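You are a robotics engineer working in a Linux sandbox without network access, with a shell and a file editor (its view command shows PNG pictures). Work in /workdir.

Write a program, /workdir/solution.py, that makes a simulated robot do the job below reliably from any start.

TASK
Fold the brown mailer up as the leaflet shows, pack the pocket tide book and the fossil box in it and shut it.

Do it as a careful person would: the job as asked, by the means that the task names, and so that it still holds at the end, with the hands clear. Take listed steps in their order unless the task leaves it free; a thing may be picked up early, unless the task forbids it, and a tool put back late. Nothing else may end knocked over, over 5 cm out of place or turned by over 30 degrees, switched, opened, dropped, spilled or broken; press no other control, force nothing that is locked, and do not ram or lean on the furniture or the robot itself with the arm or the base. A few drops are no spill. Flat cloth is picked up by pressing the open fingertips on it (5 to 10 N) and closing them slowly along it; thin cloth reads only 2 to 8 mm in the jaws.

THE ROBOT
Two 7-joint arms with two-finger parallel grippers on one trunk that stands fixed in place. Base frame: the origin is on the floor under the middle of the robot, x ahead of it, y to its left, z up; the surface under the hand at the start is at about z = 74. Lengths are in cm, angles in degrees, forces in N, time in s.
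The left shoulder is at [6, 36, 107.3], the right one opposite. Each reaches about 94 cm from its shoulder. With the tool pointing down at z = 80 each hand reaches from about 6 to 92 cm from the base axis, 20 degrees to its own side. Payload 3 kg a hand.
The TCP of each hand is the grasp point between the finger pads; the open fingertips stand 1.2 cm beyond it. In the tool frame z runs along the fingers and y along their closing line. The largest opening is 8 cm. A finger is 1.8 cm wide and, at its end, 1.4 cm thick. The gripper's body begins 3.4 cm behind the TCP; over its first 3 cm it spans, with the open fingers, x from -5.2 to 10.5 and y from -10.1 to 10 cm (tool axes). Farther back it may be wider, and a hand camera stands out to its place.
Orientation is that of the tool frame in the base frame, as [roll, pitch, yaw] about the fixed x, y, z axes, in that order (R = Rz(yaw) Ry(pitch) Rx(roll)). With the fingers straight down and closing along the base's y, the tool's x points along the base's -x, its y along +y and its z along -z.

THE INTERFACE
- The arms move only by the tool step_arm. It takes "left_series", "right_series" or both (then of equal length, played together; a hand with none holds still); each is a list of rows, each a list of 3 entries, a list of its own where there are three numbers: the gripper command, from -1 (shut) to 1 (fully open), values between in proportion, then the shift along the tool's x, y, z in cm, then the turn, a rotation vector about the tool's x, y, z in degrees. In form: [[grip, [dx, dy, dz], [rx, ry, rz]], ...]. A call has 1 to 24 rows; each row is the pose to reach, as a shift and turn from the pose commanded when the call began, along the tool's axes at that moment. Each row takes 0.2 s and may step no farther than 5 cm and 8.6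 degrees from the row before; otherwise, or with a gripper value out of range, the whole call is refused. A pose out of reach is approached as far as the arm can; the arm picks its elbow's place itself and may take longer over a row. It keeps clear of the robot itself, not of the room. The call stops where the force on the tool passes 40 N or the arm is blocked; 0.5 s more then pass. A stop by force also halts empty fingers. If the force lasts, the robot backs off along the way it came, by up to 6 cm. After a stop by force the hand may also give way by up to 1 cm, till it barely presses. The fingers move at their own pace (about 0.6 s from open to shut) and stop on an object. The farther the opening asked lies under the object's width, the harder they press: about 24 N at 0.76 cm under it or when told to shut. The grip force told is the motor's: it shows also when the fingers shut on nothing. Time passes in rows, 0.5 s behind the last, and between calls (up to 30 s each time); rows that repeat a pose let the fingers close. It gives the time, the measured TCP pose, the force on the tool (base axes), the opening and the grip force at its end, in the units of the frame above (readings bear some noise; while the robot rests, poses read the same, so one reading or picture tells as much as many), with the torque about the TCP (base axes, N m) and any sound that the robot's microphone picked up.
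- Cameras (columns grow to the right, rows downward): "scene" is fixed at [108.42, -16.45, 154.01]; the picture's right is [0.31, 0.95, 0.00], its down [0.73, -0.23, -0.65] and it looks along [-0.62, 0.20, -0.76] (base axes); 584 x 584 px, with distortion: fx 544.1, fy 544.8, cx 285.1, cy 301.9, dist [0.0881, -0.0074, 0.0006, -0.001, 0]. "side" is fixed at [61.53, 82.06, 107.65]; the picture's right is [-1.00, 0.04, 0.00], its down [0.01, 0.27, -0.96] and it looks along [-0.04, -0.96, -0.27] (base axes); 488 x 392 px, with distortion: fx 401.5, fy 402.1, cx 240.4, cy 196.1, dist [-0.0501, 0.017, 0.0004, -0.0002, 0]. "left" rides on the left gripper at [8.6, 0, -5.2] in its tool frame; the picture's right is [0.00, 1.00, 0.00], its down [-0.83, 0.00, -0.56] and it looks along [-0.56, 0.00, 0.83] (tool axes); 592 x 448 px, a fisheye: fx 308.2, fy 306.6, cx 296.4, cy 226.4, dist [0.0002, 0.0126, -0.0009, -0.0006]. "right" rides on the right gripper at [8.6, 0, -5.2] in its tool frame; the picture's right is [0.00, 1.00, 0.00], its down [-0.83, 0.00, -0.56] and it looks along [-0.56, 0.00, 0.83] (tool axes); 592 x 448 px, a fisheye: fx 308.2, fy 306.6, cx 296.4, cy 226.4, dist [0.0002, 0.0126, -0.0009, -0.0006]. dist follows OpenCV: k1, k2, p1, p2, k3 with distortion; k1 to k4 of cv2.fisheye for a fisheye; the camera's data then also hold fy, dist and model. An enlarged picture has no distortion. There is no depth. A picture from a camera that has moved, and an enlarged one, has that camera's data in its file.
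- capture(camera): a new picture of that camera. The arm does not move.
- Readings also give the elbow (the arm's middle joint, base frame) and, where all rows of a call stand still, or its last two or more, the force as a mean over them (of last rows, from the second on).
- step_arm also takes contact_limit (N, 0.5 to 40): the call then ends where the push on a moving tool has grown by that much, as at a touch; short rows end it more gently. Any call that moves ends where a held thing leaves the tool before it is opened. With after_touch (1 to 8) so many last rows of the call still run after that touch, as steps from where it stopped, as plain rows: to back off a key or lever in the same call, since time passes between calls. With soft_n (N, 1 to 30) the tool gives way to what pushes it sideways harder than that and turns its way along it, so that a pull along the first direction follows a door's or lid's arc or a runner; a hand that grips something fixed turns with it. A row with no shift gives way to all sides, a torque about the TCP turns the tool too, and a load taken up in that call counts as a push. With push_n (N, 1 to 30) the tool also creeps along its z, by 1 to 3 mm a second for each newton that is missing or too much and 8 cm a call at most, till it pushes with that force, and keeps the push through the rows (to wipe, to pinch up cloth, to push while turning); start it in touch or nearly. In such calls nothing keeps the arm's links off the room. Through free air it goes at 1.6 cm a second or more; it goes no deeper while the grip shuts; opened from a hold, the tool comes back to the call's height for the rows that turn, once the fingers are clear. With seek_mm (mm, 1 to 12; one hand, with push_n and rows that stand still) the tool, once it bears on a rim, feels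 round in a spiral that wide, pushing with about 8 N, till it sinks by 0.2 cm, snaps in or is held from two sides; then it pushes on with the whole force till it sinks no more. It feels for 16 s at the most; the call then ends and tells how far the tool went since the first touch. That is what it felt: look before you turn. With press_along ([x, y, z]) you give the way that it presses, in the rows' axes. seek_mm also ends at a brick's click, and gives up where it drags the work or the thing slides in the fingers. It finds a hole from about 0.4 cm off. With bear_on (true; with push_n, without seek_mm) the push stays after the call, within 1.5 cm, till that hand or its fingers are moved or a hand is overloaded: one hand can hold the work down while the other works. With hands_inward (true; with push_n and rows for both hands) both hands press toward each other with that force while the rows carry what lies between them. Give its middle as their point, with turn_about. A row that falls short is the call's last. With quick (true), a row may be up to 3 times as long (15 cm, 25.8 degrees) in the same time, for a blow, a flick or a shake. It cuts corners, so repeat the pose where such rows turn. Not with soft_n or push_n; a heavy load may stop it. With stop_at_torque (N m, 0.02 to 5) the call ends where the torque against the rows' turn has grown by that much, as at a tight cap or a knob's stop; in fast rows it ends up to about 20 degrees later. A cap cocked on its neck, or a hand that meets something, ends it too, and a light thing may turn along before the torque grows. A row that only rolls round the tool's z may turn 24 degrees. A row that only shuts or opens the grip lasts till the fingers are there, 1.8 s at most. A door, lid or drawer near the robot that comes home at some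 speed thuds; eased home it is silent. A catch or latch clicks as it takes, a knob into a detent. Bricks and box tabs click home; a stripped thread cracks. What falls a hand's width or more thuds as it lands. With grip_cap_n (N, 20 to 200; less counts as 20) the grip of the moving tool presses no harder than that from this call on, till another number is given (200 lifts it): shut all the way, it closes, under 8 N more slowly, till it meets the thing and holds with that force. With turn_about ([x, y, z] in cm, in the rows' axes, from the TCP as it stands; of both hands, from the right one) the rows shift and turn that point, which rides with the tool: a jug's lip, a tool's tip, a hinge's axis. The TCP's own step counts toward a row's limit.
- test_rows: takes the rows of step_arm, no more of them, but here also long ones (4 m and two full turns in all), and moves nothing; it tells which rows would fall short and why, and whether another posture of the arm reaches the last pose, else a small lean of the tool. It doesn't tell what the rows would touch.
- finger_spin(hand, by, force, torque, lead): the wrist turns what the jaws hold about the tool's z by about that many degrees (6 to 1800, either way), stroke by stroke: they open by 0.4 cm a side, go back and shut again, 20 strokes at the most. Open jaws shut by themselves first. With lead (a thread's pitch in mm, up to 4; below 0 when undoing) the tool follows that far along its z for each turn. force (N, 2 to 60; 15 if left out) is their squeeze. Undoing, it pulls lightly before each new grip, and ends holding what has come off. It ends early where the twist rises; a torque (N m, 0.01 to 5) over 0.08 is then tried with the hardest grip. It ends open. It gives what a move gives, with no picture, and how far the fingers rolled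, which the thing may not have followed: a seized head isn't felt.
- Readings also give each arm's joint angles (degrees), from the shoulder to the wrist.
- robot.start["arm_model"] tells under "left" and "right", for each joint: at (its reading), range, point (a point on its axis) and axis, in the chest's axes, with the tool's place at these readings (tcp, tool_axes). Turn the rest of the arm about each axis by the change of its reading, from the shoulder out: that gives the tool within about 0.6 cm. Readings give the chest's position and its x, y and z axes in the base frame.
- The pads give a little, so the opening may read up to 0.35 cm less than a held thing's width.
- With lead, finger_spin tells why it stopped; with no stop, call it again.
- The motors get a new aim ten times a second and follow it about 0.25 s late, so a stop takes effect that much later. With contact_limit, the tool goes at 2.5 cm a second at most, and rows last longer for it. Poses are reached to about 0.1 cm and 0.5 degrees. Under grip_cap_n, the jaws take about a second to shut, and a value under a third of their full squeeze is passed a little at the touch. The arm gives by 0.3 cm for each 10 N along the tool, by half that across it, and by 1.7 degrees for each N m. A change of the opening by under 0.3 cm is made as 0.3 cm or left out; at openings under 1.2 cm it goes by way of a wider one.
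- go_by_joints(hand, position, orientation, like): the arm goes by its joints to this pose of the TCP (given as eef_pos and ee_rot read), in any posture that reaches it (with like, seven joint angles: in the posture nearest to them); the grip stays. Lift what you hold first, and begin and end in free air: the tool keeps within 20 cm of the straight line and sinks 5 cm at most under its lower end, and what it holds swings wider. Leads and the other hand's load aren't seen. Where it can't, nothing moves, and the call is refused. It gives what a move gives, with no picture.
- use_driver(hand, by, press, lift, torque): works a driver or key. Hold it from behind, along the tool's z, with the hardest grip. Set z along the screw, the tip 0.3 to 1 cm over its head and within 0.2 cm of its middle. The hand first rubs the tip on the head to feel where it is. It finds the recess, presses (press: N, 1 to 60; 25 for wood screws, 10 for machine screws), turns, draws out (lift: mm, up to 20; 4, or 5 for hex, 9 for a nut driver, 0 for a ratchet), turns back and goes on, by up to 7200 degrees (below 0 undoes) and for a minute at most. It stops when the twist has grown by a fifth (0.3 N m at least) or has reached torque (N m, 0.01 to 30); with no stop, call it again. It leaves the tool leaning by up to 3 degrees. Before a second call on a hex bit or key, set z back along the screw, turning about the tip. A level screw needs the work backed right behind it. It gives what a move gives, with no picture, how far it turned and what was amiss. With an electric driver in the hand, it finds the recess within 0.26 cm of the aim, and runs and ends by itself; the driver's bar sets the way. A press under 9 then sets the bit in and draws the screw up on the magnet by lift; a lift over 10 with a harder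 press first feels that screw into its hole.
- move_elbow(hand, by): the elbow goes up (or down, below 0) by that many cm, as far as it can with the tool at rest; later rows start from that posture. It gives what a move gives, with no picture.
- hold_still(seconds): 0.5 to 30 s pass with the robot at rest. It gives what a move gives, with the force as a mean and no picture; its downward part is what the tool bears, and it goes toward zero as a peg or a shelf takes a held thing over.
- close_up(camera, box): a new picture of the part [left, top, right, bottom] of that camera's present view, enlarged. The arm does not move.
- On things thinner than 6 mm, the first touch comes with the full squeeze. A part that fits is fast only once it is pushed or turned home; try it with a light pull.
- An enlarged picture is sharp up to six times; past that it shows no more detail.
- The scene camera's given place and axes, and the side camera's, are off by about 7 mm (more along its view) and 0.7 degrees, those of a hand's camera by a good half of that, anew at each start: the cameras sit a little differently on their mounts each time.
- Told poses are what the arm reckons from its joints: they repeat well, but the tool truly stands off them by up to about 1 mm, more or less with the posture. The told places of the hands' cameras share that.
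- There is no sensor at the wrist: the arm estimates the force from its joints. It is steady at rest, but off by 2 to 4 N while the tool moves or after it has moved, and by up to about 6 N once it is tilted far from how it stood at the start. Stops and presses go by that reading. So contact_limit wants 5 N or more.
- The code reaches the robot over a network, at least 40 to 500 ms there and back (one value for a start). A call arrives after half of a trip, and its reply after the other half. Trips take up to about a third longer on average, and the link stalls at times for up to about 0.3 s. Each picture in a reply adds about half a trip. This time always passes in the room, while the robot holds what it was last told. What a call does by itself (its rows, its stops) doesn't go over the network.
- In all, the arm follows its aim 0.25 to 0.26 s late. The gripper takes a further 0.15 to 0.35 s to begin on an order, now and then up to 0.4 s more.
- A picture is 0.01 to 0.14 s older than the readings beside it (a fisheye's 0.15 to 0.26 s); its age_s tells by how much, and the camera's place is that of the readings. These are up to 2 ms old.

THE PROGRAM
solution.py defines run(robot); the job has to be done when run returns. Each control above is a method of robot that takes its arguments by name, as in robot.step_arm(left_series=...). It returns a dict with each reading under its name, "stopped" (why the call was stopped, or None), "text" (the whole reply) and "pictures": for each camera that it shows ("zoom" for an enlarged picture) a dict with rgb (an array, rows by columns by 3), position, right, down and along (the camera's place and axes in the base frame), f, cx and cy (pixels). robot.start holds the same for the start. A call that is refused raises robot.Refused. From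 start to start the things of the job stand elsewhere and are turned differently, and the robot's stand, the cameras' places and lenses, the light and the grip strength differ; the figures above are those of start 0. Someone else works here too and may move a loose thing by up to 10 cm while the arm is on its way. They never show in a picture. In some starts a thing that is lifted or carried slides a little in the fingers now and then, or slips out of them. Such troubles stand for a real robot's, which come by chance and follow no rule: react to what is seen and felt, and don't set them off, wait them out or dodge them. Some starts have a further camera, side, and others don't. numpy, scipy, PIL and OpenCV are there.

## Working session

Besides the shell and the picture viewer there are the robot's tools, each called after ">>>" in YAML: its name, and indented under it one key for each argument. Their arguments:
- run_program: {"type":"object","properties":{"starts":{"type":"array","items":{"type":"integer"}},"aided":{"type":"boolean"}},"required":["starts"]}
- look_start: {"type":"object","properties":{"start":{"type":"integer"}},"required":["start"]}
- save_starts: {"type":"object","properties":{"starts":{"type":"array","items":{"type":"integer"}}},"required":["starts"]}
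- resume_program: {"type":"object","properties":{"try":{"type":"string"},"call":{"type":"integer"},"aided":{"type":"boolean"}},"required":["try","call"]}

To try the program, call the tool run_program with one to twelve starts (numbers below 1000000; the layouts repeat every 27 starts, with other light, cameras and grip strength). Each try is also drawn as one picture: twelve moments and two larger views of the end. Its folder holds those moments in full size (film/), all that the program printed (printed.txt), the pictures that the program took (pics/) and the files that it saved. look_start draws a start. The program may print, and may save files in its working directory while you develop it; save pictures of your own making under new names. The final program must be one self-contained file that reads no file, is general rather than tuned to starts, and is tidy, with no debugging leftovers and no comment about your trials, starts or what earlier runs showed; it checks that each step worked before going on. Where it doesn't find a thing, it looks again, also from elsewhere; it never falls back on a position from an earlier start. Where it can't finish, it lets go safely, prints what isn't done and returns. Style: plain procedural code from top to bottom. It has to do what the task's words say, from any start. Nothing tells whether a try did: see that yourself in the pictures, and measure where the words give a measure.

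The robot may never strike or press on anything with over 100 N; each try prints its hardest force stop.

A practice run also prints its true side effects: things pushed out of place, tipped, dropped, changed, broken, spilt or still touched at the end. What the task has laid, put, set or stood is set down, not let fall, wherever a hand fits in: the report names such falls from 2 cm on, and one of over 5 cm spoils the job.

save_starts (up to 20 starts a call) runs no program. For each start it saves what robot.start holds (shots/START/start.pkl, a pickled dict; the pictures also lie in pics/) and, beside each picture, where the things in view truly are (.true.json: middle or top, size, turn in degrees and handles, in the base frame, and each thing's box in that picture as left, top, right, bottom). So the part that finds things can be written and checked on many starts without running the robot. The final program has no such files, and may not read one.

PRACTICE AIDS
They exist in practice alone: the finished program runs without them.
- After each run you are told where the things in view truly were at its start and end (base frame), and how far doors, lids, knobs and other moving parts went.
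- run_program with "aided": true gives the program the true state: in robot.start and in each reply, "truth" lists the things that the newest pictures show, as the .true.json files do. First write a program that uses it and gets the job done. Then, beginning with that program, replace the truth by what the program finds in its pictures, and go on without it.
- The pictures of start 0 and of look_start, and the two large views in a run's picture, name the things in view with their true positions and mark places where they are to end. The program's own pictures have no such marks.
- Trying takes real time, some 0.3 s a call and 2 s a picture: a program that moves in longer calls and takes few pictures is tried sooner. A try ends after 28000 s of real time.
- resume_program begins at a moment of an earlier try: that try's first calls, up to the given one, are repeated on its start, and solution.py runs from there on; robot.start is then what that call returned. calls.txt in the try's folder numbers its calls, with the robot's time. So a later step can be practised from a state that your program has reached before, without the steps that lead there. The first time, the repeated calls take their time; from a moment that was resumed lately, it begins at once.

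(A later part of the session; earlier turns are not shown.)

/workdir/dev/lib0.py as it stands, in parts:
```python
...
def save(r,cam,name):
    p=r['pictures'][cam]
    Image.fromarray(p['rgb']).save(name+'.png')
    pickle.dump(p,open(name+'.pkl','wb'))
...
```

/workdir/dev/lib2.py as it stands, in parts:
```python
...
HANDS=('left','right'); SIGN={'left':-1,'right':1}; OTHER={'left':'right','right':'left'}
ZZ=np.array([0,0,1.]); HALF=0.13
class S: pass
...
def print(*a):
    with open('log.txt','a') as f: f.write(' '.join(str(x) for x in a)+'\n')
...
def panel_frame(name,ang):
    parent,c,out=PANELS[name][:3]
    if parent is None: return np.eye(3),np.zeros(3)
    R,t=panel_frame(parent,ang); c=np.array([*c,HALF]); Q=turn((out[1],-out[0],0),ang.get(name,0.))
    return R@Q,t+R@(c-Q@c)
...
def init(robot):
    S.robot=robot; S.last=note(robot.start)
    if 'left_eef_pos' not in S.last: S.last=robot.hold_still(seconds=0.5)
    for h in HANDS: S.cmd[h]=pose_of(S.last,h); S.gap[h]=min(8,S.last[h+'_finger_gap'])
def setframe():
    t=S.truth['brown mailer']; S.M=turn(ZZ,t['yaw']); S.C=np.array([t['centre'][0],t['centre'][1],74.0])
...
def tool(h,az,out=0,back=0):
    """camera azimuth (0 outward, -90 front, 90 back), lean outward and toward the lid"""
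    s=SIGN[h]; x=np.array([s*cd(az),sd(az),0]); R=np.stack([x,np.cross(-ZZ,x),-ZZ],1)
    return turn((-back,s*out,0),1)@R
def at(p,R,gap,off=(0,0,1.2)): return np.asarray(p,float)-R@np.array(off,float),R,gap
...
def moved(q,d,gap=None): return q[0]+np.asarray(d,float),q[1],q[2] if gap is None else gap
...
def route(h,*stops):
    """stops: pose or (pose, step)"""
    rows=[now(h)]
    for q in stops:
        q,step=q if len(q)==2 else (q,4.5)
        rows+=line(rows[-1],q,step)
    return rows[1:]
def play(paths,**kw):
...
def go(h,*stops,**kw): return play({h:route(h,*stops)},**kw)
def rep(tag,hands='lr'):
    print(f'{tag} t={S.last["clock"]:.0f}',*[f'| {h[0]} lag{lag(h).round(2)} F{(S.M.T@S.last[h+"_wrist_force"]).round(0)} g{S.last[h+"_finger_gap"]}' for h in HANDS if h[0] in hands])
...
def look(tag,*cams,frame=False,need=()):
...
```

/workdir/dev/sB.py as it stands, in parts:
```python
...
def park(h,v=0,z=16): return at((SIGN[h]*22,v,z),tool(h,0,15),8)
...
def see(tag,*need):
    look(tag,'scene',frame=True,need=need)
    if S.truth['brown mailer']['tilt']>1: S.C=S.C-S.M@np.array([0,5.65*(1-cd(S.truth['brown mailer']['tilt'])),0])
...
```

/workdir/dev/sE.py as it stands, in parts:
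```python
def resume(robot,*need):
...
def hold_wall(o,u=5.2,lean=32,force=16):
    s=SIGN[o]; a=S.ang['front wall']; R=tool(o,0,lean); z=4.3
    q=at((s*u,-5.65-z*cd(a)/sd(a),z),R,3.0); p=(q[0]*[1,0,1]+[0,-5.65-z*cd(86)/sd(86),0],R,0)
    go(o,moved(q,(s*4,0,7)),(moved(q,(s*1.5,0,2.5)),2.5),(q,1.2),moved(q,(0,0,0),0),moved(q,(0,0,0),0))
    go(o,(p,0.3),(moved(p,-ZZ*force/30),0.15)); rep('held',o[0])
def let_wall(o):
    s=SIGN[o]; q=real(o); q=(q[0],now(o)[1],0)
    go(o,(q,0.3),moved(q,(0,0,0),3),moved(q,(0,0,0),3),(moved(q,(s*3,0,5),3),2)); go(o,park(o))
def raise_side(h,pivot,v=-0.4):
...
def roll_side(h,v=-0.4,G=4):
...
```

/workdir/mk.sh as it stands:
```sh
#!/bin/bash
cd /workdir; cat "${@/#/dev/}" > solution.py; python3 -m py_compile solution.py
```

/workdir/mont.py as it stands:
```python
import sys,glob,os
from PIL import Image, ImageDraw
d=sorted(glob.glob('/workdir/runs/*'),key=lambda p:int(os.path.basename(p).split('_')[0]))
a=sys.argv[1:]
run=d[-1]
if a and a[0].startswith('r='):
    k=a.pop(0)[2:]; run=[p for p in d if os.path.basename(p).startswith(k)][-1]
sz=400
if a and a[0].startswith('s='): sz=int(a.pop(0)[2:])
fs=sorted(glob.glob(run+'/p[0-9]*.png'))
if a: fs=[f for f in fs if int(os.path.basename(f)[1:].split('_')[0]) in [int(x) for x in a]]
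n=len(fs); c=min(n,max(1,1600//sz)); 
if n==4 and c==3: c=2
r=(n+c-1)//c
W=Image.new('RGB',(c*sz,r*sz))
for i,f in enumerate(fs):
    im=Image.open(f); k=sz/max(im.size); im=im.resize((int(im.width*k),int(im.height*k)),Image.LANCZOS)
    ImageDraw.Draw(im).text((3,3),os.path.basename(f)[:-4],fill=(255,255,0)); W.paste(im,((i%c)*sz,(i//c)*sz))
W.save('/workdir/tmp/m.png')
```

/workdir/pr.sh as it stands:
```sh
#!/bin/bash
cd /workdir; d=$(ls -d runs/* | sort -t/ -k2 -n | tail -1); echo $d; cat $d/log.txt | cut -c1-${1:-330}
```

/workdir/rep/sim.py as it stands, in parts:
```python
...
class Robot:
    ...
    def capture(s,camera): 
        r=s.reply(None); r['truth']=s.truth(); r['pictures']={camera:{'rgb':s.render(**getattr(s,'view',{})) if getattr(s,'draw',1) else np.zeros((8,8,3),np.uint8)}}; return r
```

```bash
cd /workdir && ./pr.sh 200 | grep -v '^a[0-9]'
```

```text
runs/050_start0
  [0 r] M[0.  0.  0.2] y-100.0 t0 f=88 LbE=88 LfE=-15 RbE=-23 RfE=-15 ?b
  [1 a45] M[0.  0.  0.2] y-100.0 t0 b=74 f=92 LbE=88 LfE=45 RbE=-23 RfE=-15
  [2 a90] M[0.  0.  0.2] y-100.0 t0 b=74 f=92 LbE=88 LfE=91 RbE=-23 RfE=-15
  [3 a135] M[0.  0.  0.2] y-100.0 t0 b=74 f=87 LbE=88 LfE=133 RbE=-23 RfE=-15
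  [4 a175] M[0.  0.  0.2] y-100.0 t0 b=74 f=81 LbE=88 LfE=171 RbE=-23 RfE=-15
  [5 a80] M[0.  0.  0.2] y-100.0 t0 b=74 f=81 LbE=88 LfE=93 RbE=-23 RfE=-15
  [6 front ear] M[0.  0.  0.2] y-100.0 t0 f=81 LbE=88 LfE=93 RbE=-23 RfE=-15 ?b
  [7 x] M[0.  0.  0.2] y-100.0 t0 LbE=88 LfE=93 RbE=-23 RfE=-15 ?f,b
press t=242 | l lag[0.04 0.05 0.96] F[ 1. -8. 26.] g7.98
  [8 a45] M[0.  0.  0.2] y-100.0 t1 b=92 LbE=88 LfE=93 RbE=30 RfE=-15
  [9 a90] M[0.  0.  0.3] y-100.0 t1 b=86 LbE=88 LfE=93 RbE=93 RfE=-15
  [10 a135] M[0.  0.  0.1] y-100.0 t0 b=80 f=81 LbE=88 LfE=93 RbE=138 RfE=-15
  [11 a175] M[0.  0.  0.1] y-100.0 t0 b=69 f=81 LbE=88 LfE=93 RbE=169
  [12 a80] M[0.  0.  0.2] y-100.0 t0 b=69 f=81 LbE=88 LfE=93 RbE=92 RfE=-15
  [13 back ear] M[0.  0.  0.2] y-100.0 t0 b=69 LbE=88 LfE=93 RbE=92 RfE=-15 ?f
  [14 a45] M[0.  0.  0.3] y-100.0 t1 b=69 f=90 LbE=88 LfE=93 RbE=92 RfE=39
  [15 a90] M[0.  0.  0.3] y-100.0 t1 b=69 f=89 LbE=88 LfE=93 RbE=92 RfE=91
  [16 a135] M[0.  0.  0.2] y-100.0 t0 b=69 f=84 LbE=88 LfE=93 RbE=92 RfE=140
  [17 a175] M[0.  0.  0.2] y-100.0 t0 b=69 f=70 LbE=88 LfE=93 RbE=92 RfE=172
  [18 a80] M[0.  0.  0.2] y-100.0 t0 b=69 f=73 LbE=88 LfE=93 RbE=92 RfE=94
  [19 front ear] M[0.  0.  0.2] y-100.0 t0 f=73 LbE=88 LfE=93 RbE=92 RfE=93 ?b
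  [20 D] M[0.  0.  0.2] y-100.0 t0 LbE=88 LfE=93 RfE=93 ?f,b
press t=312 | r lag[-0.06 -0.12  0.99] F[ 4. -6. 30.] g7.98
  [21 D] M[0.  0.  0.2] y-100.0 t0 b=69 f=73 RbE=92 RfE=93
  [22 a93] M[0.18 1.86 0.5 ] y-105.0 t2 b=69 f=92 LbE=88 LfE=93 RbE=92 RfE=93
  [23 a78] M[0.18 1.86 0.2 ] y-105.0 t0 b=69 f=90 LbE=88 LfE=93 Lo=2 RbE=92 RfE=93
  [24 a96] M[0.2  1.76 0.8 ] y-105.0 t4 b=83 f=90 lid=4 RbE=92 RfE=93 Ro=4 tuck=66
  [25 a82] M[0.1  1.74 0.4 ] y-105.0 t2 b=68 f=90 lid=4 RbE=92 RfE=93 Ro=2 tuck=69
  [26 N] M[0.23 1.56 0.2 ] y-104.0 t0 LfE=93 Lo=2 RbE=92 RfE=93 ?f,b
held t=357 | r lag[-0.11 -0.05  0.45] F[ 6. -0. 13.] g0.28
  [27 a] M[-0.02 -0.32  0.2 ] y-104.0 t0 b=74 f=90 LbE=88 LfE=93 RbE=92 RfE=93 ?
tilt t=364 | l lag[-0.04 -0.03  0.01] F[ 0.  1. -1.] g5.0 | r lag[-0.1  -0.12 -0.06] F[ 3.  0. -1.] g0.28
  [28 t] M[ 0.02 -0.1   1.7 ] y-104.0 t7 b=74 f=85 LfE=93 RbE=92 RfE=93 Ro=4
[[56.5, 23.1, 77.9]]
down t=369 | l lag[-0.04 -0.02  0.01] F[ 1.  0. -2.] g5.0 | r lag[-0.06 -0.05  0.46] F[ 4. -3. 14.] g0.28
  [29 d] M[0.  0.  0.2] y-104.0 t0 b=74 f=90 LbE=88 LfE=93 Li=7 Lo=20 Ltop=8 RbE=92 RfE=93
90 t=374 | l lag[-0.07  0.02  0.01] F[-2.  0.  1.] g5.0 | r lag[-0.07 -0.06  0.46] F[ 6. -3. 15.] g0.28
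  [30 u] M[0.  0.  0.2] y-104.0 t0 f=90 LbE=89 LfE=93 Li=5 Lo=89 Ltop=6 RbE=92 RfE=93
  [31 free] M[0.  0.  0.2] y-104.0 t0 b=74 f=90 LbE=88 LfE=93 Lo=44 RbE=92 RfE=93 ?
up t=384 | l lag[-0.09  0.04 -0.02] F[-2. -2. -2.] g3.95 | r lag[-0.07 -0.06  0.43] F[ 3. -2. 13.] g0.28
  [32 u] M[0.  0.  0.2] y-104.0 t0 f=90 LbE=92 LfE=94 Li=13 Lo=91 Ltop=23 RbE=92 RfE=93
(5.9, 7.3, 4) t=386 | l lag[-0.07  0.02  0.03] F[-0. -1.  1.] g3.95 | r lag[-0.07 -0.06  0.43] F[ 5. -2. 14.] g0.28
  [33 over] M[0.  0.  0.1] y-105.0 t0 b=75 f=90 LbE=99 LfE=95 Li=14 Lo=91 Ltop=62 RbE=92 RfE=93
(5.7, 5.6, 4) t=388 | l lag[-0.02 -0.    0.16] F[-1. -1.  5.] g3.99 | r lag[-0.07 -0.06  0.43] F[ 5. -2. 13.] g0.28
  [34 over] M[0.  0.  0.1] y-104.0 t0 b=75 f=90 LbE=98 LfE=97 Li=47 Lo=91 Ltop=59 RbE=92 RfE=93
(5.7, 4.5, 4) t=390 | l lag[0.05 0.02 0.13] F[ 2. -1.  4.] g4.03 | r lag[-0.07 -0.06  0.42] F[ 4. -2. 14.] g0.28
  [35 over] M[0.  0.  0.1] y-104.0 t0 b=75 f=90 LbE=95 LfE=93 Li=76 Lo=90 Ltop=52 RbE=92 RfE=93
(5.7, 3.4, 4) t=392 | l lag[0.15 0.01 0.15] F[ 2. -1.  4.] g4.03 | r lag[-0.07 -0.06  0.42] F[ 5. -2. 13.] g0.28
  [36 over] M[0.  0.  0.1] y-104.0 t0 b=75 f=90 LbE=91 LfE=93 Li=92 Lo=89 Ltop=47 RbE=92 RfE=93
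(5.7, 1.8, 3.5) t=394 | l lag[0.02 0.09 0.52] F[ 1. -1. 13.] g3.18 | r lag[-0.08 -0.07  0.41] F[ 5. -2. 13.] g0.28
  [37 over] M[0.  0.  0.1] y-104.0 t0 b=76 f=90 LbE=89 LfE=93 Li=106 Lo=89 Ltop=41 RbE=92 RfE=93
(6.2, 1.8, 3.0) t=396 | l lag[ 0.29 -0.02  0.19] F[ 7. -1.  5.] g3.39 | r lag[-0.19 -0.08  0.41] F[ 2. -2. 12.] g0.28
  [38 over] M[-0.1  -0.02  0.1 ] y-104.0 t0 b=76 f=90 LbE=89 LfE=93 Li=109 Lo=89 Ltop=40 RbE=92 RfE=93
(6.7, 1.9, 2.4) t=398 | l lag[ 0.18 -0.03  0.08] F[ 5. -2.  4.] g2.9 | r lag[-0.22 -0.05  0.39] F[-0. -2. 10.] g0.28
  [39 over] M[-0.19 -0.05  0.1 ] y-104.0 t0 b=77 f=90 LbE=89 LfE=93 Li=114 Lo=90 Ltop=41 RbE=92 RfE=93
(7.2, 2.0, 1.8) t=400 | l lag[ 0.09 -0.06  0.02] F[ 3. -2.  3.] g2.31 | r lag[-0.22 -0.05  0.39] F[ 0. -2. 10.] g0.28
  [40 over] M[-0.19 -0.05  0.1 ] y-104.0 t0 b=78 f=90 LbE=89 LfE=92 Li=116 Lo=90 Ltop=45 RbE=92 RfE=93
(7.7, 2.1, 1.2) t=402 | l lag[-0.08  0.01 -0.07] F[ 1. -1. -1.] g1.5 | r lag[-0.21 -0.04  0.39] F[ 1. -1. 10.] g0.28
  [41 over] M[-0.19 -0.05  0.2 ] y-104.0 t0 b=79 f=90 LbE=90 LfE=90 Li=121 Lo=90 Ltop=50 RbE=92 RfE=93
(8.4, 2.1, 0) t=405 | l lag[-0.18  0.01 -0.07] F[-2. -0. -1.] g0.94 | r lag[-0.18 -0.05  0.38] F[ 3.  0. 10.] g0.28
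  [42 over] M[-0.1  -0.02  0.2 ] y-104.0 t0 b=80 f=90 LbE=90 LfE=90 Li=123 Lo=90 Ltop=56 RbE=92 RfE=93
  [43 rolled] M[-0.1  -0.02  0.2 ] y-104.0 t0 f=90 LbE=88 LfE=90 Li=72 Lo=52 Ltop=32 RbE=92 RfE=93
  [44 L] M[-0.1  -0.02  0.1 ] y-104.0 t0 LfE=90 Li=72 Lo=52 Ltop=32 RbE=92 RfE=93 ?
  !! stopped in row 9 (left hand): the force on the tool passed its limit at 54 N (the readings are from after the stop); the commanded pose is now the measured one
  !! stopped in row 7 (left hand): the force on the tool passed its limit at 47 N (the readings are from after the stop); the commanded pose is now the measured one
held t=421 | l lag[0. 0. 0.] F[0. 3. 4.] g0.17
  [45 a] M[-0.32  0.02  0.1 ] y-104.0 t0 b=91 f=92 LbE=92 LfE=96 Li=92 Lo=64 Ltop=27 RfE=93 tuck=37 ?
  !! stopped in row 5 (left hand): the held thing left the tool; the commanded pose is now the measured one
tilt t=429 | l lag[-0.02 -0.04 -0.05] F[1. 0. 0.] g0.0 | r lag[-0.    0.01  0.  ] F[3. 0. 2.] g4.97
  [46 t] M[-0.07 -0.12  0.1 ] y-104.0 t0 b=91 f=90 LbE=88 LfE=92 Li=87 Lo=55 Ltop=33
[[46.8, -15.9, 74.4]]
down t=434 | l lag[0.04 0.02 0.1 ] F[0. 1. 1.] g0.0 | r lag[-0.    0.    0.04] F[3. 0. 0.] g4.97
  [47 d] M[0.1  0.02 0.1 ] y-104.0 t0 f=89 LbE=88 LfE=92 Li=75 Lo=52 Ltop=32 RbE=92 RfE=93
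90 t=439 | l lag[-0.01 -0.03  0.09] F[1. 0. 2.] g0.0 | r lag[0.02 0.   0.05] F[ 2. -1. -1.] g4.97
  [48 u] M[-1.24  1.24  0.1 ] y-93.0 t0 f=87 LbE=88 LfE=92 Li=72 Lo=51 Ltop=32 RbE=91 RfE=93 tuck=37
  [49 free] M[-1.24  1.24  0.1 ] y-93.0 t0 b=90 f=87 LbE=88 LfE=92 Li=72 Lo=51 Ltop=32 RbE=91 RfE=93 ?Ro,Rtop,Ri
```

```bash
cd /workdir && grep -n -E ' (29[0-9]|30[0-9]|31[0-3])\.[0-9] s' runs/050_start0/calls.txt; cat >> dev/sB.py <<'E'
def upright(h,end,force=14):
    """press an ear's top edge down: its wall comes upright"""
    s=SIGN[h]; t=-1 if end=='front' else 1; name=f'{h} {end} ear'; w=end+' wall'; R=tool(h,-90,0,-8 if t>0 else 0)
    def edge(a):
        Q,c=panel_frame(name,{**S.ang,w:a}); return at(c+Q@np.array([s*11.0,t*11.15,HALF])+[0,-t*0.3,0],R,0)
    a0=S.ang[w]; q=edge(a0); e=edge(91)
    go(h,moved(q,(0,0,4)),(moved(q,(0,0,0.8)),1.5),(q,0.4),(e,0.25),(moved(e,-ZZ*force/26),0.15)); rep('upright',h[0]); look('ur','scene',need=[w])
    go(h,(moved(e,(0,0,5)),1.5)); see('upright',w)
E
cat > dev/t.py <<'E'
def local(robot):
    init(robot); setframe(); play({h:route(h,park(h)) for h in HANDS}); see('a'); upright('left','back'); upright('left','front')
def run(robot):
    resume(robot,'front wall','back wall'); S.ang['back wall']=69; S.ang['front wall']=73
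    upright('left','back'); upright('left','front'); go('left',park('left',-4)); see('N','front wall','back wall')
    hold_wall('right'); see('a'); raise_side('left',21); roll_side('left')
    if S.ang['left outer wall']<85: return
    let_wall('right'); go('left',park('left',-4)); see('L'); hold_wall('left'); see('a'); raise_side('right',8.9); roll_side('right')
    let_wall('left'); go('right',park('right',-4)); look('end','left','right','scene')
E
./mk.sh lib2.py sB.py sE.py t.py; python3 rep/go.py lo=-60 "pre=dict(front_wall=73,back_wall=70,left_back_ear=90,left_front_ear=92,right_front_ear=92,right_back_ear=92)" "fn='local'" draw=0
```

```text
143:143 291.7 s step_arm
144:144 292.0 s capture
145:145 296.3 s step_arm
146:146 296.6 s capture
147:147 299.5 s step_arm
148:148 299.8 s capture
149:149 300.4 s close_up
150:150 303.8 s step_arm
151:151 305.8 s step_arm
152:152 306.1 s capture
153:153 306.7 s close_up
154:154 307.1 s close_up
155:155 312.2 s step_arm
156:156 312.5 s capture
  [0 a] M[0.   0.   0.13] y-98.0 t0 b=68 f=73 LbE=90 LfE=92 RbE=92 RfE=92 ?
upright t=10 | l lag[ 0.   -0.15  0.53] F[-0. -4. 15.] g-0.01
  [1 ur] M[ 0.   -0.02  0.13] y-98.0 t0 b=77 f=73 LbE=90 LfE=92 RbE=92 RfE=92
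  [2 upright] M[ 0.   -0.02  0.13] y-98.0 t0 b=64 f=73 LbE=90 LfE=92 RbE=92 RfE=92 ?
upright t=16 | l lag[0.   0.18 0.5 ] F[ 0.  5. 14.] g-0.01
  [3 ur] M[-0.    0.03  0.13] y-98.1 t0 b=64 f=89 LbE=90 LfE=92 RbE=92 RfE=92
  [4 upright] M[-0.    0.03  0.13] y-98.1 t0 b=64 f=72 LbE=90 LfE=92 RbE=92 RfE=92 ?

sim 17s real 2s peak 19N
```

>>> resume_program:
  try: "050_start0"
  call: 154
  aided: true

```text
start 0: the program ran to its end; ended at 467 s after 103 calls; force stops 0; side effects: none; picture: runs/051_start0/film.png
truly, at the start (base frame, cm): brown mailer middle [49.6, 3.9, 74.1], turned -98.0 degrees; pocket tide book middle [64.6, 28.4, 75.6], turned 113.0 degrees; brown mailer inside top [50.0, 3.8, 74.3], turned -98.0 degrees; fossil box middle [55.1, -28.9, 75.6], turned -147.0 degrees; brown mailer left inner wall middle [52.2, 22.0, 74.1], turned to 0.0 degrees (shut 90.0, open 0.0); brown mailer left wall top middle [51.7, 18.8, 74.1], turned to 0.0 degrees (shut 90.0, open 0.0); brown mailer left outer wall middle [51.3, 15.5, 74.1], turned to -0.0 degrees (shut 90.0, open 0.0); brown mailer left back ear middle [59.5, 13.5, 74.1], turned to 0.0 degrees (shut 90.0, open 0.0); loan board middle [64.6, 28.4, 74.4], turned 29.0 degrees; brown mailer left front ear middle [42.8, 15.9, 74.1], turned to -0.0 degrees (shut 90.0, open 0.0); brown mailer left lid wing middle [67.9, 11.1, 74.1], turned to 0.0 degrees (shut 90.0, open 0.0); brown mailer right back ear middle [56.4, -8.2, 74.1], turned to 0.0 degrees (shut 90.0, open 0.0); brown mailer back wall middle [58.1, 2.6, 74.1], turned to -0.0 degrees (shut 90.0, open 0.0); brown mailer right lid wing middle [65.1, -8.4, 74.1], turned to 0.0 degrees (shut 90.0, open 0.0); brown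 mailer right inner wall middle [46.9, -14.3, 74.1], turned to 0.0 degrees (shut 90.0, open 0.0); brown mailer right wall top middle [47.4, -11.1, 74.1], turned to 0.0 degrees (shut 90.0, open 0.0)
truly, at the end (base frame, cm): brown mailer middle [49.9, 4.0, 74.1], turned -100.0 degrees; pocket tide book middle [64.6, 28.4, 75.6], turned 113.0 degrees; brown mailer inside top [50.3, 3.9, 74.3], turned -100.0 degrees; fossil box middle [55.1, -28.9, 75.6], turned -147.0 degrees; brown mailer left lid wing middle [58.0, 12.6, 85.6], turned to 0.2 degrees (shut 90.0, open 0.0); brown mailer right lid wing middle [54.6, -6.9, 85.6], turned to -0.0 degrees (shut 90.0, open 0.0); brown mailer left wall top middle [51.3, 12.4, 80.2], turned to 69.8 degrees (shut 90.0, open 0.0); brown mailer right wall top middle [48.4, -4.4, 80.2], turned to 69.5 degrees (shut 90.0, open 0.0); brown mailer left outer wall middle [51.4, 12.7, 77.1], turned to 89.6 degrees (shut 90.0, open 0.0); brown mailer right front ear middle [45.3, -3.9, 77.0], turned to 89.5 degrees (shut 90.0, open 0.0); brown mailer left inner wall middle [51.2, 11.9, 77.4], turned to 106.3 degrees (shut 90.0, open 0.0); brown mailer right outer wall middle [48.4, -4.7, 77.1], turned to 89.8 degrees (shut 90.0, open 0.0); brown mailer left back ear middle [54.6, 11.8, 77.1], turned to 89.5 degrees (shut 90.0, open 0.0); brown mailer left front ear middle [48.2, 12.9, 77.0], turned to 89.5 degrees (shut 90.0, open 0.0); brown mailer right inner wall middle [48.5, -4.0, 77.4], turned to 109.1 degrees (shut 90.0, open 0.0); loan board middle [64.6, 28.4, 74.4], turned 29.0 degrees
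truly, parts that move: brown mailer left inner wall turns from 90 (shut) to 0 (open) degrees: 0 at the start, 0 to 109.9 on the way, 106.3 at the end; brown mailer left wall top turns from 90 (shut) to 0 (open) degrees: 0 at the start, -0.4 to 98.1 on the way, 69.8 at the end; brown mailer left outer wall turns from 90 (shut) to 0 (open) degrees: -0 at the start, -0 to 90.5 on the way, 89.6 at the end; brown mailer left back ear turns from 90 (shut) to 0 (open) degrees: 0 at the start, 0 to 90.7 on the way, 89.5 at the end; brown mailer left front ear turns from 90 (shut) to 0 (open) degrees: -0 at the start, -14.9 to 171 on the way, 89.5 at the end; brown mailer left lid wing turns from 90 (shut) to 0 (open) degrees: 0 at the start, 0 to 0.6 on the way, 0.2 at the end; brown mailer right back ear turns from 90 (shut) to 0 (open) degrees: 0 at the start, -23.2 to 169.3 on the way, 89.5 at the end; brown mailer back wall turns from 90 (shut) to 0 (open) degrees: -0 at the start, -0 to 92.4 on the way, 86.3 at the end
```

```bash
cd /workdir && ./pr.sh 200 | grep -v -E '^(a[0-9]|\()' | cut -c1-150
```

```text
runs/051_start0
state from /workdir/runs/050_start0/state.pkl 305.8
  [0 r] M[0.  0.  0.2] y-100.0 t0 LbE=88 LfE=93 RfE=93 ?f,b
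upright t=318 | l lag[-0.03 -0.    0.66] F[-1. -5. 13.] g0.0
  [1 ur] M[0.  0.  0.2] y-100.0 t0 b=85 f=73 LbE=87 LfE=93 lid=-4 RbE=92
  [2 upright] M[0.  0.  0.1] y-100.0 t0 b=84 f=73 LbE=87 LfE=93 lid=-2 ?
upright t=325 | l lag[-0.06  0.14  0.53] F[ 1.  1. 12.] g0.0
  [3 ur] M[0.  0.  0.1] y-100.0 t0 b=84 f=92 LbE=87 LfE=92 lid=-2 RfE=93
  [4 upright] M[0.  0.  0.1] y-100.0 t0 b=84 f=90 LbE=87 LfE=90 lid=-2 ?
  [5 N] M[0.  0.  0.1] y-100.0 t0 LbE=87 LfE=90 RbE=92 RfE=93 ?f,b
held t=339 | r lag[-0.11 -0.14  0.49] F[ 4. -1. 12.] g0.28
  [6 a] M[-0.03 -0.41  0.2 ] y-100.0 t0 b=84 f=90 LbE=87 LfE=90 RbE=92 RfE=93 ?
tilt t=346 | l lag[-0.02 -0.04  0.03] F[-1.  0. -1.] g4.97 | r lag[ 0.01 -0.17 -0.04] F[ 1.  1. -2.] g0.28
  [7 t] M[ 0.21 -0.06  1.8 ] y-100.0 t8 b=84 f=85 LbE=87 LfE=90 RbE=92 RfE=93 Ro=3
[[53.6, 23.7, 77.8]]
down t=351 | l lag[-0.06 -0.05  0.01] F[-1.  0. -2.] g4.97 | r lag[-0.08 -0.11  0.47] F[ 3. -2. 12.] g0.28
  [8 d] M[0.1  0.02 0.2 ] y-100.0 t0 b=84 f=90 LbE=87 LfE=90 Li=6 Lo=20 Ltop=7 RbE=92 RfE=93
90 t=357 | l lag[-0.05 -0.05  0.03] F[-0. -1. -1.] g4.97 | r lag[-0.08 -0.1   0.46] F[ 3. -2. 12.] g0.28
  [9 u] M[0.1  0.02 0.1 ] y-100.0 t0 f=90 LbE=89 LfE=90 Li=6 Lo=89 Ltop=6 RbE=92 RfE=93
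  [10 free] M[0.1  0.02 0.2 ] y-100.0 t0 b=84 f=90 LbE=88 LfE=90 Lo=44 RbE=92 RfE=93 ?
up t=367 | l lag[-0.15 -0.06  0.  ] F[-3. -1. -1.] g3.92 | r lag[-0.09 -0.09  0.45] F[ 4. -1. 11.] g0.28
  [11 u] M[-0.02  0.1   0.2 ] y-100.0 t0 f=90 LbE=91 LfE=90 Li=12 Lo=90 Ltop=23 RbE=92 RfE=93
  [12 over] M[-0.02  0.1   0.2 ] y-100.0 t0 b=84 f=90 LbE=91 LfE=91 Li=12 Lo=90 Ltop=64 RbE=92 RfE=93
  [13 over] M[-0.02  0.1   0.1 ] y-100.0 t0 b=84 f=90 LbE=90 LfE=91 Li=12 Lo=90 Ltop=89 RbE=92 RfE=93
  [14 over] M[-0.02  0.1   0.1 ] y-100.0 t0 b=84 f=90 LbE=90 LfE=91 Li=30 Lo=90 Ltop=92 RbE=92 RfE=93
  [15 over] M[-0.02  0.1   0.1 ] y-100.0 t0 b=85 f=90 LbE=90 LfE=91 Li=41 Lo=90 Ltop=96 RbE=92 RfE=93
  [16 over] M[-0.02  0.1   0.1 ] y-100.0 t0 b=86 f=90 LbE=90 LfE=91 Li=52 Lo=90 Ltop=98 RbE=92 RfE=93
  [17 over] M[0.  0.  0.1] y-100.0 t0 b=86 f=90 LbE=90 LfE=91 Li=58 Lo=90 Ltop=98 RbE=92 RfE=93
  !! stopped in row 2 (left hand): the held thing left the tool; the commanded pose is now the measured one
  [18 over] M[-0.1  -0.02  0.2 ] y-100.0 t0 b=86 f=90 LbE=89 LfE=89 Li=70 Lo=89 Ltop=90 RbE=92 RfE=93
  [19 over] M[-0.12  0.08  0.2 ] y-100.0 t0 b=86 f=90 LbE=90 LfE=90 Li=75 Lo=90 Ltop=88 RbE=92 RfE=93
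  [20 over] M[-0.12  0.08  0.2 ] y-100.0 t0 b=86 f=90 LbE=90 LfE=90 Li=96 Lo=90 Ltop=74 RbE=92 RfE=93
  [21 over] M[0.  0.  0.2] y-100.0 t0 b=86 f=90 LbE=90 LfE=90 Li=110 Lo=90 Ltop=70 RbE=92 RfE=93
  [22 rolled] M[-0.1  -0.02  0.2 ] y-100.0 t0 f=90 LbE=90 LfE=90 Li=109 Lo=90 Ltop=70 RbE=92 RfE=93
  [23 L] M[-0.1  -0.02  0.1 ] y-100.0 t0 LbE=90 LfE=90 Li=109 Lo=90 Ltop=70 RbE=92 RfE=93 ?
held t=405 | l lag[0.01 0.06 0.48] F[ 1.  1. 13.] g0.28
  [24 a] M[-0.06 -0.21  0.2 ] y-100.0 t0 b=86 f=90 LbE=90 LfE=90 Li=109 Lo=90 Ltop=70 RbE=92 RfE=93 ?
tilt t=412 | l lag[ 0.05  0.   -0.03] F[1. 2. 1.] g0.28 | r lag[ 0.    0.05 -0.03] F[ 3. -0.  1.] g5.0
  [25 t] M[0.  0.  1.4] y-100.0 t8 b=86 f=90 LbE=90 LfE=90 Li=109 Lo=90 Ltop=70 RfE=93 Ro=-2
[[46.4, -15.9, 77.9]]
down t=417 | l lag[0.09 0.02 0.46] F[ 1. -2. 15.] g0.28 | r lag[-0.04  0.02 -0.07] F[ 4. -0. -2.] g5.0
  [26 d] M[0.1  0.02 0.2 ] y-100.0 t0 f=90 LbE=90 LfE=90 Li=108 Lo=90 Ltop=70 RbE=92 RfE=93 Ri=6 Ro=20 Rtop=7
90 t=422 | l lag[0.07 0.04 0.45] F[ 1. -1. 15.] g0.28 | r lag[ 0.03 -0.04  0.03] F[ 2. -1.  1.] g5.0
  [27 u] M[0.  0.  0.2] y-100.0 t0 f=90 LbE=90 LfE=90 Li=108 Lo=90 Ltop=70 RfE=93 Ri=5 Ro=90 Rtop=6
  [28 free] M[0.  0.  0.2] y-100.0 t0 b=86 f=90 LbE=90 LfE=90 Li=108 Lo=90 Ltop=70 RfE=93 Ro=44 ?
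up t=432 | l lag[0.06 0.05 0.45] F[ 1. -1. 14.] g0.28 | r lag[ 0.05 -0.02 -0.05] F[ 5.  2. -1.] g3.92
  [29 u] M[-0.02  0.1   0.2 ] y-100.0 t0 f=90 LbE=90 LfE=90 Li=108 Lo=90 Ltop=70 RbE=92 RfE=93 Ri=13 Ro=90 Rtop=24
  [30 over] M[-0.02  0.1   0.2 ] y-99.0 t0 f=90 LbE=90 LfE=90 Li=107 Lo=90 Ltop=70 RbE=92 RfE=93 Ri=12 Ro=90 Rtop=64
  [31 over] M[-0.02  0.1   0.2 ] y-99.0 t0 f=90 LbE=90 LfE=90 Li=107 Lo=90 Ltop=70 RbE=92 RfE=93 Ri=10 Ro=90 Rtop=91
  [32 over] M[-0.02  0.1   0.1 ] y-100.0 t0 f=90 LbE=90 LfE=90 Li=107 Lo=90 Ltop=70 RbE=91 RfE=93 Ri=22 Ro=90 Rtop=99
  [33 over] M[-0.02  0.1   0.1 ] y-100.0 t0 b=86 f=90 LbE=90 LfE=90 Li=107 Lo=90 Ltop=70 RbE=91 RfE=92 Ri=37 Ro=90 Rtop=99
  [34 over] M[-0.02  0.1   0.2 ] y-100.0 t0 b=86 f=90 LbE=90 LfE=90 Li=107 Lo=90 Ltop=70 RbE=90 RfE=92 Ri=51 Ro=90 Rtop=99
  [35 over] M[-0.02  0.1   0.2 ] y-100.0 t0 b=86 f=90 LbE=90 LfE=90 Li=107 Lo=90 Ltop=70 RbE=90 RfE=92 Ri=57 Ro=90 Rtop=99
  [36 over] M[0.  0.  0.2] y-100.0 t0 b=86 f=90 LbE=90 LfE=90 Li=107 Lo=90 Ltop=70 RbE=90 RfE=91 Ri=62 Ro=90 Rtop=98
  [37 over] M[0.1  0.02 0.2 ] y-100.0 t0 b=86 f=90 LbE=90 LfE=90 Li=107 Lo=90 Ltop=70 RbE=89 RfE=90 Ri=73 Ro=89 Rtop=90
  [38 over] M[0.08 0.12 0.2 ] y-100.0 t0 b=86 f=90 LbE=90 LfE=90 Li=107 Lo=90 Ltop=70 RbE=90 RfE=90 Ri=95 Ro=90 Rtop=75
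  [39 over] M[-0.02  0.1   0.1 ] y-100.0 t0 b=86 f=90 LbE=90 LfE=90 Li=106 Lo=90 Ltop=70 RbE=90 RfE=90 Ri=110 Ro=90 Rtop=70
  [40 rolled] M[-0.02  0.1   0.2 ] y-100.0 t0 f=90 LbE=90 LfE=90 Li=106 Lo=90 Ltop=70 RbE=90 RfE=90 Ri=109 Ro=90 Rtop=70
  [43 end] M[-0.02  0.1   0.1 ] y-100.0 t0 LbE=90 LfE=90 Li=106 Lo=90 Ltop=70 RfE=90 Ri=109 Ro=90 Rtop=70
```

```bash
cd /workdir && tail -3 runs/051_start0/calls.txt; cat >> dev/sE.py <<'E'
def seat(h,v=-0.5,force=22):
    s=SIGN[h]; R=tool(h,-90,0,-8); q=at((s*8.3,v,6.3),R,0)
    go(h,moved(q,(0,0,4)),(moved(q,(0,0,0.5)),1.5),(q,0.3))
    for d in (0.3,0.6,0.9,1.2):
        r=go(h,(moved(q,-ZZ*d),0.15)); rep(f'seat {d}',h[0]); look('seat',OTHER[h])
    print(r['text'],list(r))
    go(h,(moved(q,(0,0,4)),1.5)); see('seated')
E
cat > dev/t.py <<'E'
def run(robot):
    resume(robot)
    seat('left'); go('left',park('left',-4)); seat('right'); go('right',park('right',-4)); look('end','left','right','scene')
E
./mk.sh lib2.py sB.py sE.py t.py
```

```text
255 465.7 s capture
256 466.2 s capture
257 466.8 s capture
```

>>> resume_program:
  try: "051_start0"
  call: 257
  aided: true

```text
start 0: the program ran to its end; ended at 505 s after 29 calls; force stops 0; side effects: none; picture: runs/052_start0/film.png
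truly, at the start (base frame, cm): brown mailer middle [49.6, 3.9, 74.1], turned -98.0 degrees; pocket tide book middle [64.6, 28.4, 75.6], turned 113.0 degrees; brown mailer inside top [50.0, 3.8, 74.3], turned -98.0 degrees; fossil box middle [55.1, -28.9, 75.6], turned -147.0 degrees; brown mailer left inner wall middle [52.2, 22.0, 74.1], turned to 0.0 degrees (shut 90.0, open 0.0); brown mailer left wall top middle [51.7, 18.8, 74.1], turned to 0.0 degrees (shut 90.0, open 0.0); brown mailer left outer wall middle [51.3, 15.5, 74.1], turned to -0.0 degrees (shut 90.0, open 0.0); brown mailer left back ear middle [59.5, 13.5, 74.1], turned to 0.0 degrees (shut 90.0, open 0.0); loan board middle [64.6, 28.4, 74.4], turned 29.0 degrees; brown mailer left front ear middle [42.8, 15.9, 74.1], turned to -0.0 degrees (shut 90.0, open 0.0); brown mailer left lid wing middle [67.9, 11.1, 74.1], turned to 0.0 degrees (shut 90.0, open 0.0); brown mailer right back ear middle [56.4, -8.2, 74.1], turned to 0.0 degrees (shut 90.0, open 0.0); brown mailer back wall middle [58.1, 2.6, 74.1], turned to -0.0 degrees (shut 90.0, open 0.0); brown mailer right lid wing middle [65.1, -8.4, 74.1], turned to 0.0 degrees (shut 90.0, open 0.0); brown mailer right inner wall middle [46.9, -14.3, 74.1], turned to 0.0 degrees (shut 90.0, open 0.0); brown mailer right wall top middle [47.4, -11.1, 74.1], turned to 0.0 degrees (shut 90.0, open 0.0)
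truly, at the end (base frame, cm): brown mailer middle [49.9, 4.0, 74.1], turned -100.0 degrees; pocket tide book middle [64.6, 28.4, 75.6], turned 113.0 degrees; brown mailer inside top [50.3, 3.9, 74.3], turned -100.0 degrees; fossil box middle [55.1, -28.9, 75.6], turned -147.0 degrees; brown mailer left lid wing middle [58.0, 12.6, 85.6], turned to 0.2 degrees (shut 90.0, open 0.0); brown mailer right lid wing middle [54.6, -6.8, 85.6], turned to -0.0 degrees (shut 90.0, open 0.0); brown mailer left wall top middle [51.3, 12.4, 80.2], turned to 70.0 degrees (shut 90.0, open 0.0); brown mailer right wall top middle [48.5, -4.4, 80.2], turned to 69.8 degrees (shut 90.0, open 0.0); brown mailer right front ear middle [45.3, -3.9, 77.0], turned to 89.5 degrees (shut 90.0, open 0.0); brown mailer left front ear middle [48.2, 12.9, 77.0], turned to 89.5 degrees (shut 90.0, open 0.0); brown mailer left outer wall middle [51.4, 12.7, 77.1], turned to 89.6 degrees (shut 90.0, open 0.0); brown mailer right outer wall middle [48.4, -4.7, 77.1], turned to 89.8 degrees (shut 90.0, open 0.0); brown mailer right inner wall middle [48.5, -4.0, 77.4], turned to 108.2 degrees (shut 90.0, open 0.0); brown mailer left inner wall middle [51.2, 11.9, 77.4], turned to 105.6 degrees (shut 90.0, open 0.0); brown mailer left back ear middle [54.6, 11.8, 77.1], turned to 89.5 degrees (shut 90.0, open 0.0); brown mailer right back ear middle [51.8, -5.0, 77.1], turned to 89.5 degrees (shut 90.0, open 0.0)
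truly, parts that move: brown mailer left inner wall turns from 90 (shut) to 0 (open) degrees: 0 at the start, 0 to 109.9 on the way, 105.6 at the end; brown mailer left wall top turns from 90 (shut) to 0 (open) degrees: 0 at the start, -0.4 to 98.1 on the way, 70 at the end; brown mailer left outer wall turns from 90 (shut) to 0 (open) degrees: -0 at the start, -0 to 90.5 on the way, 89.6 at the end; brown mailer left back ear turns from 90 (shut) to 0 (open) degrees: 0 at the start, 0 to 90.7 on the way, 89.5 at the end; brown mailer left front ear turns from 90 (shut) to 0 (open) degrees: -0 at the start, -0 to 92.6 on the way, 89.5 at the end; brown mailer left lid wing turns from 90 (shut) to 0 (open) degrees: 0 at the start, 0 to 0.6 on the way, 0.2 at the end; brown mailer right back ear turns from 90 (shut) to 0 (open) degrees: 0 at the start, 0 to 91.9 on the way, 89.5 at the end; brown mailer back wall turns from 90 (shut) to 0 (open) degrees: -0 at the start, -0 to 86.3 on the way, 86.3 at the end
```

```bash
cd /workdir && ./pr.sh 300 | grep -v -E '^(left_|right_|chest)' | cut -c1-300
```

```text
runs/052_start0
state from /workdir/runs/051_start0/state.pkl 465.4
  [0 r] M[0.  0.  0.1] y-100.0 t0 LbE=90 LfE=90 Li=106 Lo=90 Ltop=70 RfE=90 Ri=109 Ro=90 Rtop=70 ?
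seat 0.3 t=473 | l lag[0.2  0.05 0.47] F[-1. -6. 12.] g0.0
  [1 seat] M[0.  0.  0.1] y-100.0 t0 b=86 f=90 LbE=90 LfE=90 Li=106 Lo=90 Ltop=70 Ri=109 Rtop=70
seat 0.6 t=475 | l lag[0.23 0.06 0.76] F[-2. -8. 19.] g0.0
  [2 seat] M[0.  0.  0.1] y-100.0 t0 b=86 f=90 LbE=90 LfE=90 Li=106 Lo=90 Ltop=70 Ri=109 Rtop=70
seat 0.9 t=477 | l lag[0.24 0.06 1.05] F[-1. -8. 26.] g0.0
  [3 seat] M[0.  0.  0.1] y-100.0 t0 b=86 f=90 LbE=90 LfE=90 Li=106 Lo=90 Ltop=70 Ri=109 Rtop=70
seat 1.2 t=479 | l lag[0.24 0.05 1.33] F[ -1. -11.  32.] g0.0
  [4 seat] M[0.  0.  0.1] y-100.0 t0 b=86 f=90 LbE=90 LfE=90 Li=106 Lo=90 Ltop=70 Ri=109 Rtop=70
clock: 479.3
left joints allow a turn about the tool's z of: [280.0, -150.0]
  [5 seated] M[0.  0.  0.1] y-100.0 t0 b=86 f=90 LbE=90 LfE=90 Li=106 Lo=90 Ltop=70 Rtop=70 ?
seat 0.3 t=491 | r lag[-0.12  0.05  0.51] F[ 5. -2. 12.] g0.0
  [6 seat] M[0.  0.  0.1] y-100.0 t0 b=86 f=90 Li=106 Ltop=70 RbE=90 RfE=90 Ri=109 Ro=90 Rtop=69
seat 0.6 t=493 | r lag[-0.13  0.06  0.79] F[ 5. -2. 20.] g0.0
  [7 seat] M[0.  0.  0.1] y-100.0 t0 b=86 f=90 Li=106 Ltop=70 RbE=90 RfE=90 Ri=109 Ro=90 Rtop=69
seat 0.9 t=495 | r lag[-0.14  0.06  1.07] F[ 8. -4. 28.] g0.0
  [8 seat] M[0.  0.  0.1] y-100.0 t0 b=86 f=90 Li=106 Ltop=70 RbE=90 RfE=90 Ri=109 Ro=90 Rtop=69
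seat 1.2 t=497 | r lag[-0.14  0.06  1.36] F[ 9. -5. 36.] g0.0
  [9 seat] M[0.  0.  0.1] y-100.0 t0 b=86 f=90 Li=106 Ltop=70 RbE=91 RfE=90 Ri=108 Ro=90 Rtop=70
clock: 497.3
right joints allow a turn about the tool's z of: [110.0, -300.0]
  [10 seated] M[0.  0.  0.1] y-100.0 t0 b=86 f=90 Ltop=70 RbE=90 RfE=90 Ri=108 Ro=90 Rtop=70 ?
  [13 end] M[0.  0.  0.1] y-100.0 t0 LbE=90 LfE=90 Li=106 Lo=90 Ltop=70 RbE=90 RfE=90 Ri=108 Ro=90 Rtop=70
```

```bash
cd /workdir && tail -1 runs/052_start0/calls.txt; cat dev/cam.py; python3 - <<'E'
import json
for t in json.load(open('shots/0/pics/000_scene.true.json')):
    if 'inner' in t['name'] or t['name']=='brown mailer' or 'inside' in t['name']: print(t)
E
cat >> dev/lib2.py <<'E'

def project(pic,P):
    d=np.atleast_2d(P)-np.array(pic['position']); x,y,z=[d@np.array(pic[k]) for k in('right','down','along')]
    k=pic.get('dist'); fy=pic.get('fy',pic['f'])
    if k is not None and len(k)==4:
        r=np.hypot(x,y)+1e-9; t=np.arctan2(r,z); s=t*(1+k[0]*t**2+k[1]*t**4+k[2]*t**6+k[3]*t**8)/r; a,b=x*s,y*s
    else:
        a,b=x/z,y/z
        if k is not None: r=a*a+b*b; s=1+k[0]*r+k[1]*r*r+k[4]*r**3; a,b=a*s+2*k[2]*a*b+k[3]*(r+2*a*a),b*s+k[2]*(r+2*b*b)+2*k[3]*a*b
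    return np.stack([pic['cx']+pic['f']*a,pic['cy']+fy*b],-1)
def zoom(tag,cam,p,w=50):
    pic=S.robot.capture(camera=cam)['pictures'][cam]; x,y=project(pic,S.C+S.M@np.array(p,float))[0]; H,W=pic['rgb'].shape[:2]
    x=np.clip(x,w,W-w-1); y=np.clip(y,w,H-w-1)
    z=S.robot.close_up(camera=cam,box=[int(x-w),int(y-w),int(x+w),int(y+w)])['pictures']['zoom']
    Image.fromarray(z['rgb']).save(f'p{S.npic:02d}_{tag}.png'); pickle.dump(z,open(f'z{S.npic:02d}.pkl','wb')); S.npic+=1
E
cat > dev/t.py <<'E'
def run(robot):
    resume(robot)
    for h in HANDS:
        s=SIGN[h]; go(h,at((-s*1,-1,9),tool(h,0,0),8)); 
        go(h,at((-s*4,-1,8),tool(h,0,10),8)); look('in',h); zoom('tab',h,(-s*8,2.9,0.4),45); zoom('tab',h,(-s*8,-2.9,0.4),45)
        go(h,park(h,-4))
E
./mk.sh lib2.py sB.py sE.py t.py
```

```text
286 504.7 s capture
import numpy as np, cv2, pickle
def project(pic, P):
    P=np.asarray(P,float); d=P-np.asarray(pic['position'])
    x,y,z=d@np.asarray(pic['right']),d@np.asarray(pic['down']),d@np.asarray(pic['along'])
    k=pic.get('dist'); fy=pic.get('fy',pic['f'])
    if pic.get('model')=='fisheye':
        r=np.hypot(x,y)+1e-9; t=np.arctan2(r,z)
        s=t*(1+k[0]*t**2+k[1]*t**4+k[2]*t**6+k[3]*t**8)/r; a,b=x*s,y*s
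    else:
        z=np.maximum(z,1e-3); a,b=x/z,y/z
        if k is not None:
            r2=a*a+b*b; s=1+k[0]*r2+k[1]*r2**2+k[4]*r2**3
            a,b=a*s+2*k[2]*a*b+k[3]*(r2+2*a*a), b*s+k[2]*(r2+2*b*b)+2*k[3]*a*b
    return np.stack([pic['f']*a+pic['cx'],fy*b+pic['cy']],-1)Traceback (most recent call last):
  File "<stdin>", line 3, in <module>
TypeError: string indices must be integers, not 'str'
```

>>> resume_program:
  try: "052_start0"
  call: 286
  aided: true

```text
start 0: the program ran to its end; ended at 524 s after 18 calls; force stops 0; side effects: none; picture: runs/053_start0/film.png
truly, at the start (base frame, cm): brown mailer middle [49.6, 3.9, 74.1], turned -98.0 degrees; pocket tide book middle [64.6, 28.4, 75.6], turned 113.0 degrees; brown mailer inside top [50.0, 3.8, 74.3], turned -98.0 degrees; fossil box middle [55.1, -28.9, 75.6], turned -147.0 degrees; brown mailer left inner wall middle [52.2, 22.0, 74.1], turned to 0.0 degrees (shut 90.0, open 0.0); brown mailer left wall top middle [51.7, 18.8, 74.1], turned to 0.0 degrees (shut 90.0, open 0.0); brown mailer left outer wall middle [51.3, 15.5, 74.1], turned to -0.0 degrees (shut 90.0, open 0.0); brown mailer left back ear middle [59.5, 13.5, 74.1], turned to 0.0 degrees (shut 90.0, open 0.0); loan board middle [64.6, 28.4, 74.4], turned 29.0 degrees; brown mailer left front ear middle [42.8, 15.9, 74.1], turned to -0.0 degrees (shut 90.0, open 0.0); brown mailer left lid wing middle [67.9, 11.1, 74.1], turned to 0.0 degrees (shut 90.0, open 0.0); brown mailer right back ear middle [56.4, -8.2, 74.1], turned to 0.0 degrees (shut 90.0, open 0.0); brown mailer back wall middle [58.1, 2.6, 74.1], turned to -0.0 degrees (shut 90.0, open 0.0); brown mailer right lid wing middle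 [65.1, -8.4, 74.1], turned to 0.0 degrees (shut 90.0, open 0.0); brown mailer right inner wall middle [46.9, -14.3, 74.1], turned to 0.0 degrees (shut 90.0, open 0.0); brown mailer right wall top middle [47.4, -11.1, 74.1], turned to 0.0 degrees (shut 90.0, open 0.0)
truly, at the end (base frame, cm): brown mailer middle [53.0, 3.2, 74.1], turned -113.0 degrees; pocket tide book middle [64.6, 28.4, 75.6], turned 113.0 degrees; brown mailer inside top [53.4, 3.1, 74.3], turned -113.0 degrees; fossil box middle [55.1, -28.9, 75.6], turned -147.0 degrees; brown mailer right lid wing middle [55.1, -8.4, 85.6], turned to -0.0 degrees (shut 90.0, open 0.0); brown mailer right wall top middle [49.7, -4.6, 80.2], turned to 69.8 degrees (shut 90.0, open 0.0); brown mailer right outer wall middle [49.5, -4.9, 77.1], turned to 89.8 degrees (shut 90.0, open 0.0); brown mailer left wall top middle [56.3, 11.1, 80.2], turned to 70.2 degrees (shut 90.0, open 0.0); brown mailer right front ear middle [46.7, -3.4, 77.0], turned to 89.5 degrees (shut 90.0, open 0.0); brown mailer right inner wall middle [49.8, -4.2, 77.4], turned to 107.9 degrees (shut 90.0, open 0.0); brown mailer left front ear middle [53.4, 12.3, 77.0], turned to 89.5 degrees (shut 90.0, open 0.0); brown mailer right back ear middle [52.7, -5.9, 77.1], turned to 89.5 degrees (shut 90.0, open 0.0); brown mailer left outer wall middle [56.5, 11.4, 77.1], turned to 89.6 degrees (shut 90.0, open 0.0); brown mailer left lid wing middle [62.8, 9.8, 85.6], turned to 0.2 degrees (shut 90.0, open 0.0); brown mailer left inner wall middle [56.1, 10.6, 77.4], turned to 105.2 degrees (shut 90.0, open 0.0); loan board middle [64.6, 28.4, 74.4], turned 29.0 degrees
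truly, parts that move: brown mailer left inner wall turns from 90 (shut) to 0 (open) degrees: 0 at the start, 0 to 106.3 on the way, 105.2 at the end; brown mailer left wall top turns from 90 (shut) to 0 (open) degrees: 0 at the start, 0 to 70.5 on the way, 70.2 at the end; brown mailer left outer wall turns from 90 (shut) to 0 (open) degrees: -0 at the start, -0 to 90 on the way, 89.6 at the end; brown mailer left back ear turns from 90 (shut) to 0 (open) degrees: 0 at the start, 0 to 89.6 on the way, 89.5 at the end; brown mailer left front ear turns from 90 (shut) to 0 (open) degrees: -0 at the start, -0 to 89.7 on the way, 89.5 at the end; brown mailer left lid wing turns from 90 (shut) to 0 (open) degrees: 0 at the start, 0 to 0.2 on the way, 0.2 at the end; brown mailer right back ear turns from 90 (shut) to 0 (open) degrees: 0 at the start, 0 to 90.6 on the way, 89.5 at the end; brown mailer back wall turns from 90 (shut) to 0 (open) degrees: -0 at the start, -0 to 86.3 on the way, 86 at the end
```

```bash
cd /workdir && ./pr.sh 200; python3 mont.py s=520 1 2 3 4 5 6
```

```text
runs/053_start0
state from /workdir/runs/052_start0/state.pkl 503.3
  [0 r] M[0.  0.  0.1] y-100.0 t0 LbE=90 LfE=90 Li=106 Lo=90 Ltop=70 RbE=90 RfE=90 Ri=108 Ro=90 Rtop=70 ?
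  [1 in] M[1.69 2.53 0.4 ] y-119.0 t3 b=86 f=90 LfE=90 Li=105 Ltop=70 RbE=90 RfE=90 Ri=108 Ro=90 Rtop=70
  [4 in] M[0.25 3.19 0.1 ] y-113.0 t0 b=86 f=90 LbE=90 LfE=90 Li=105 Lo=90 Ltop=70 RfE=90 Ri=108 Rtop=70
```

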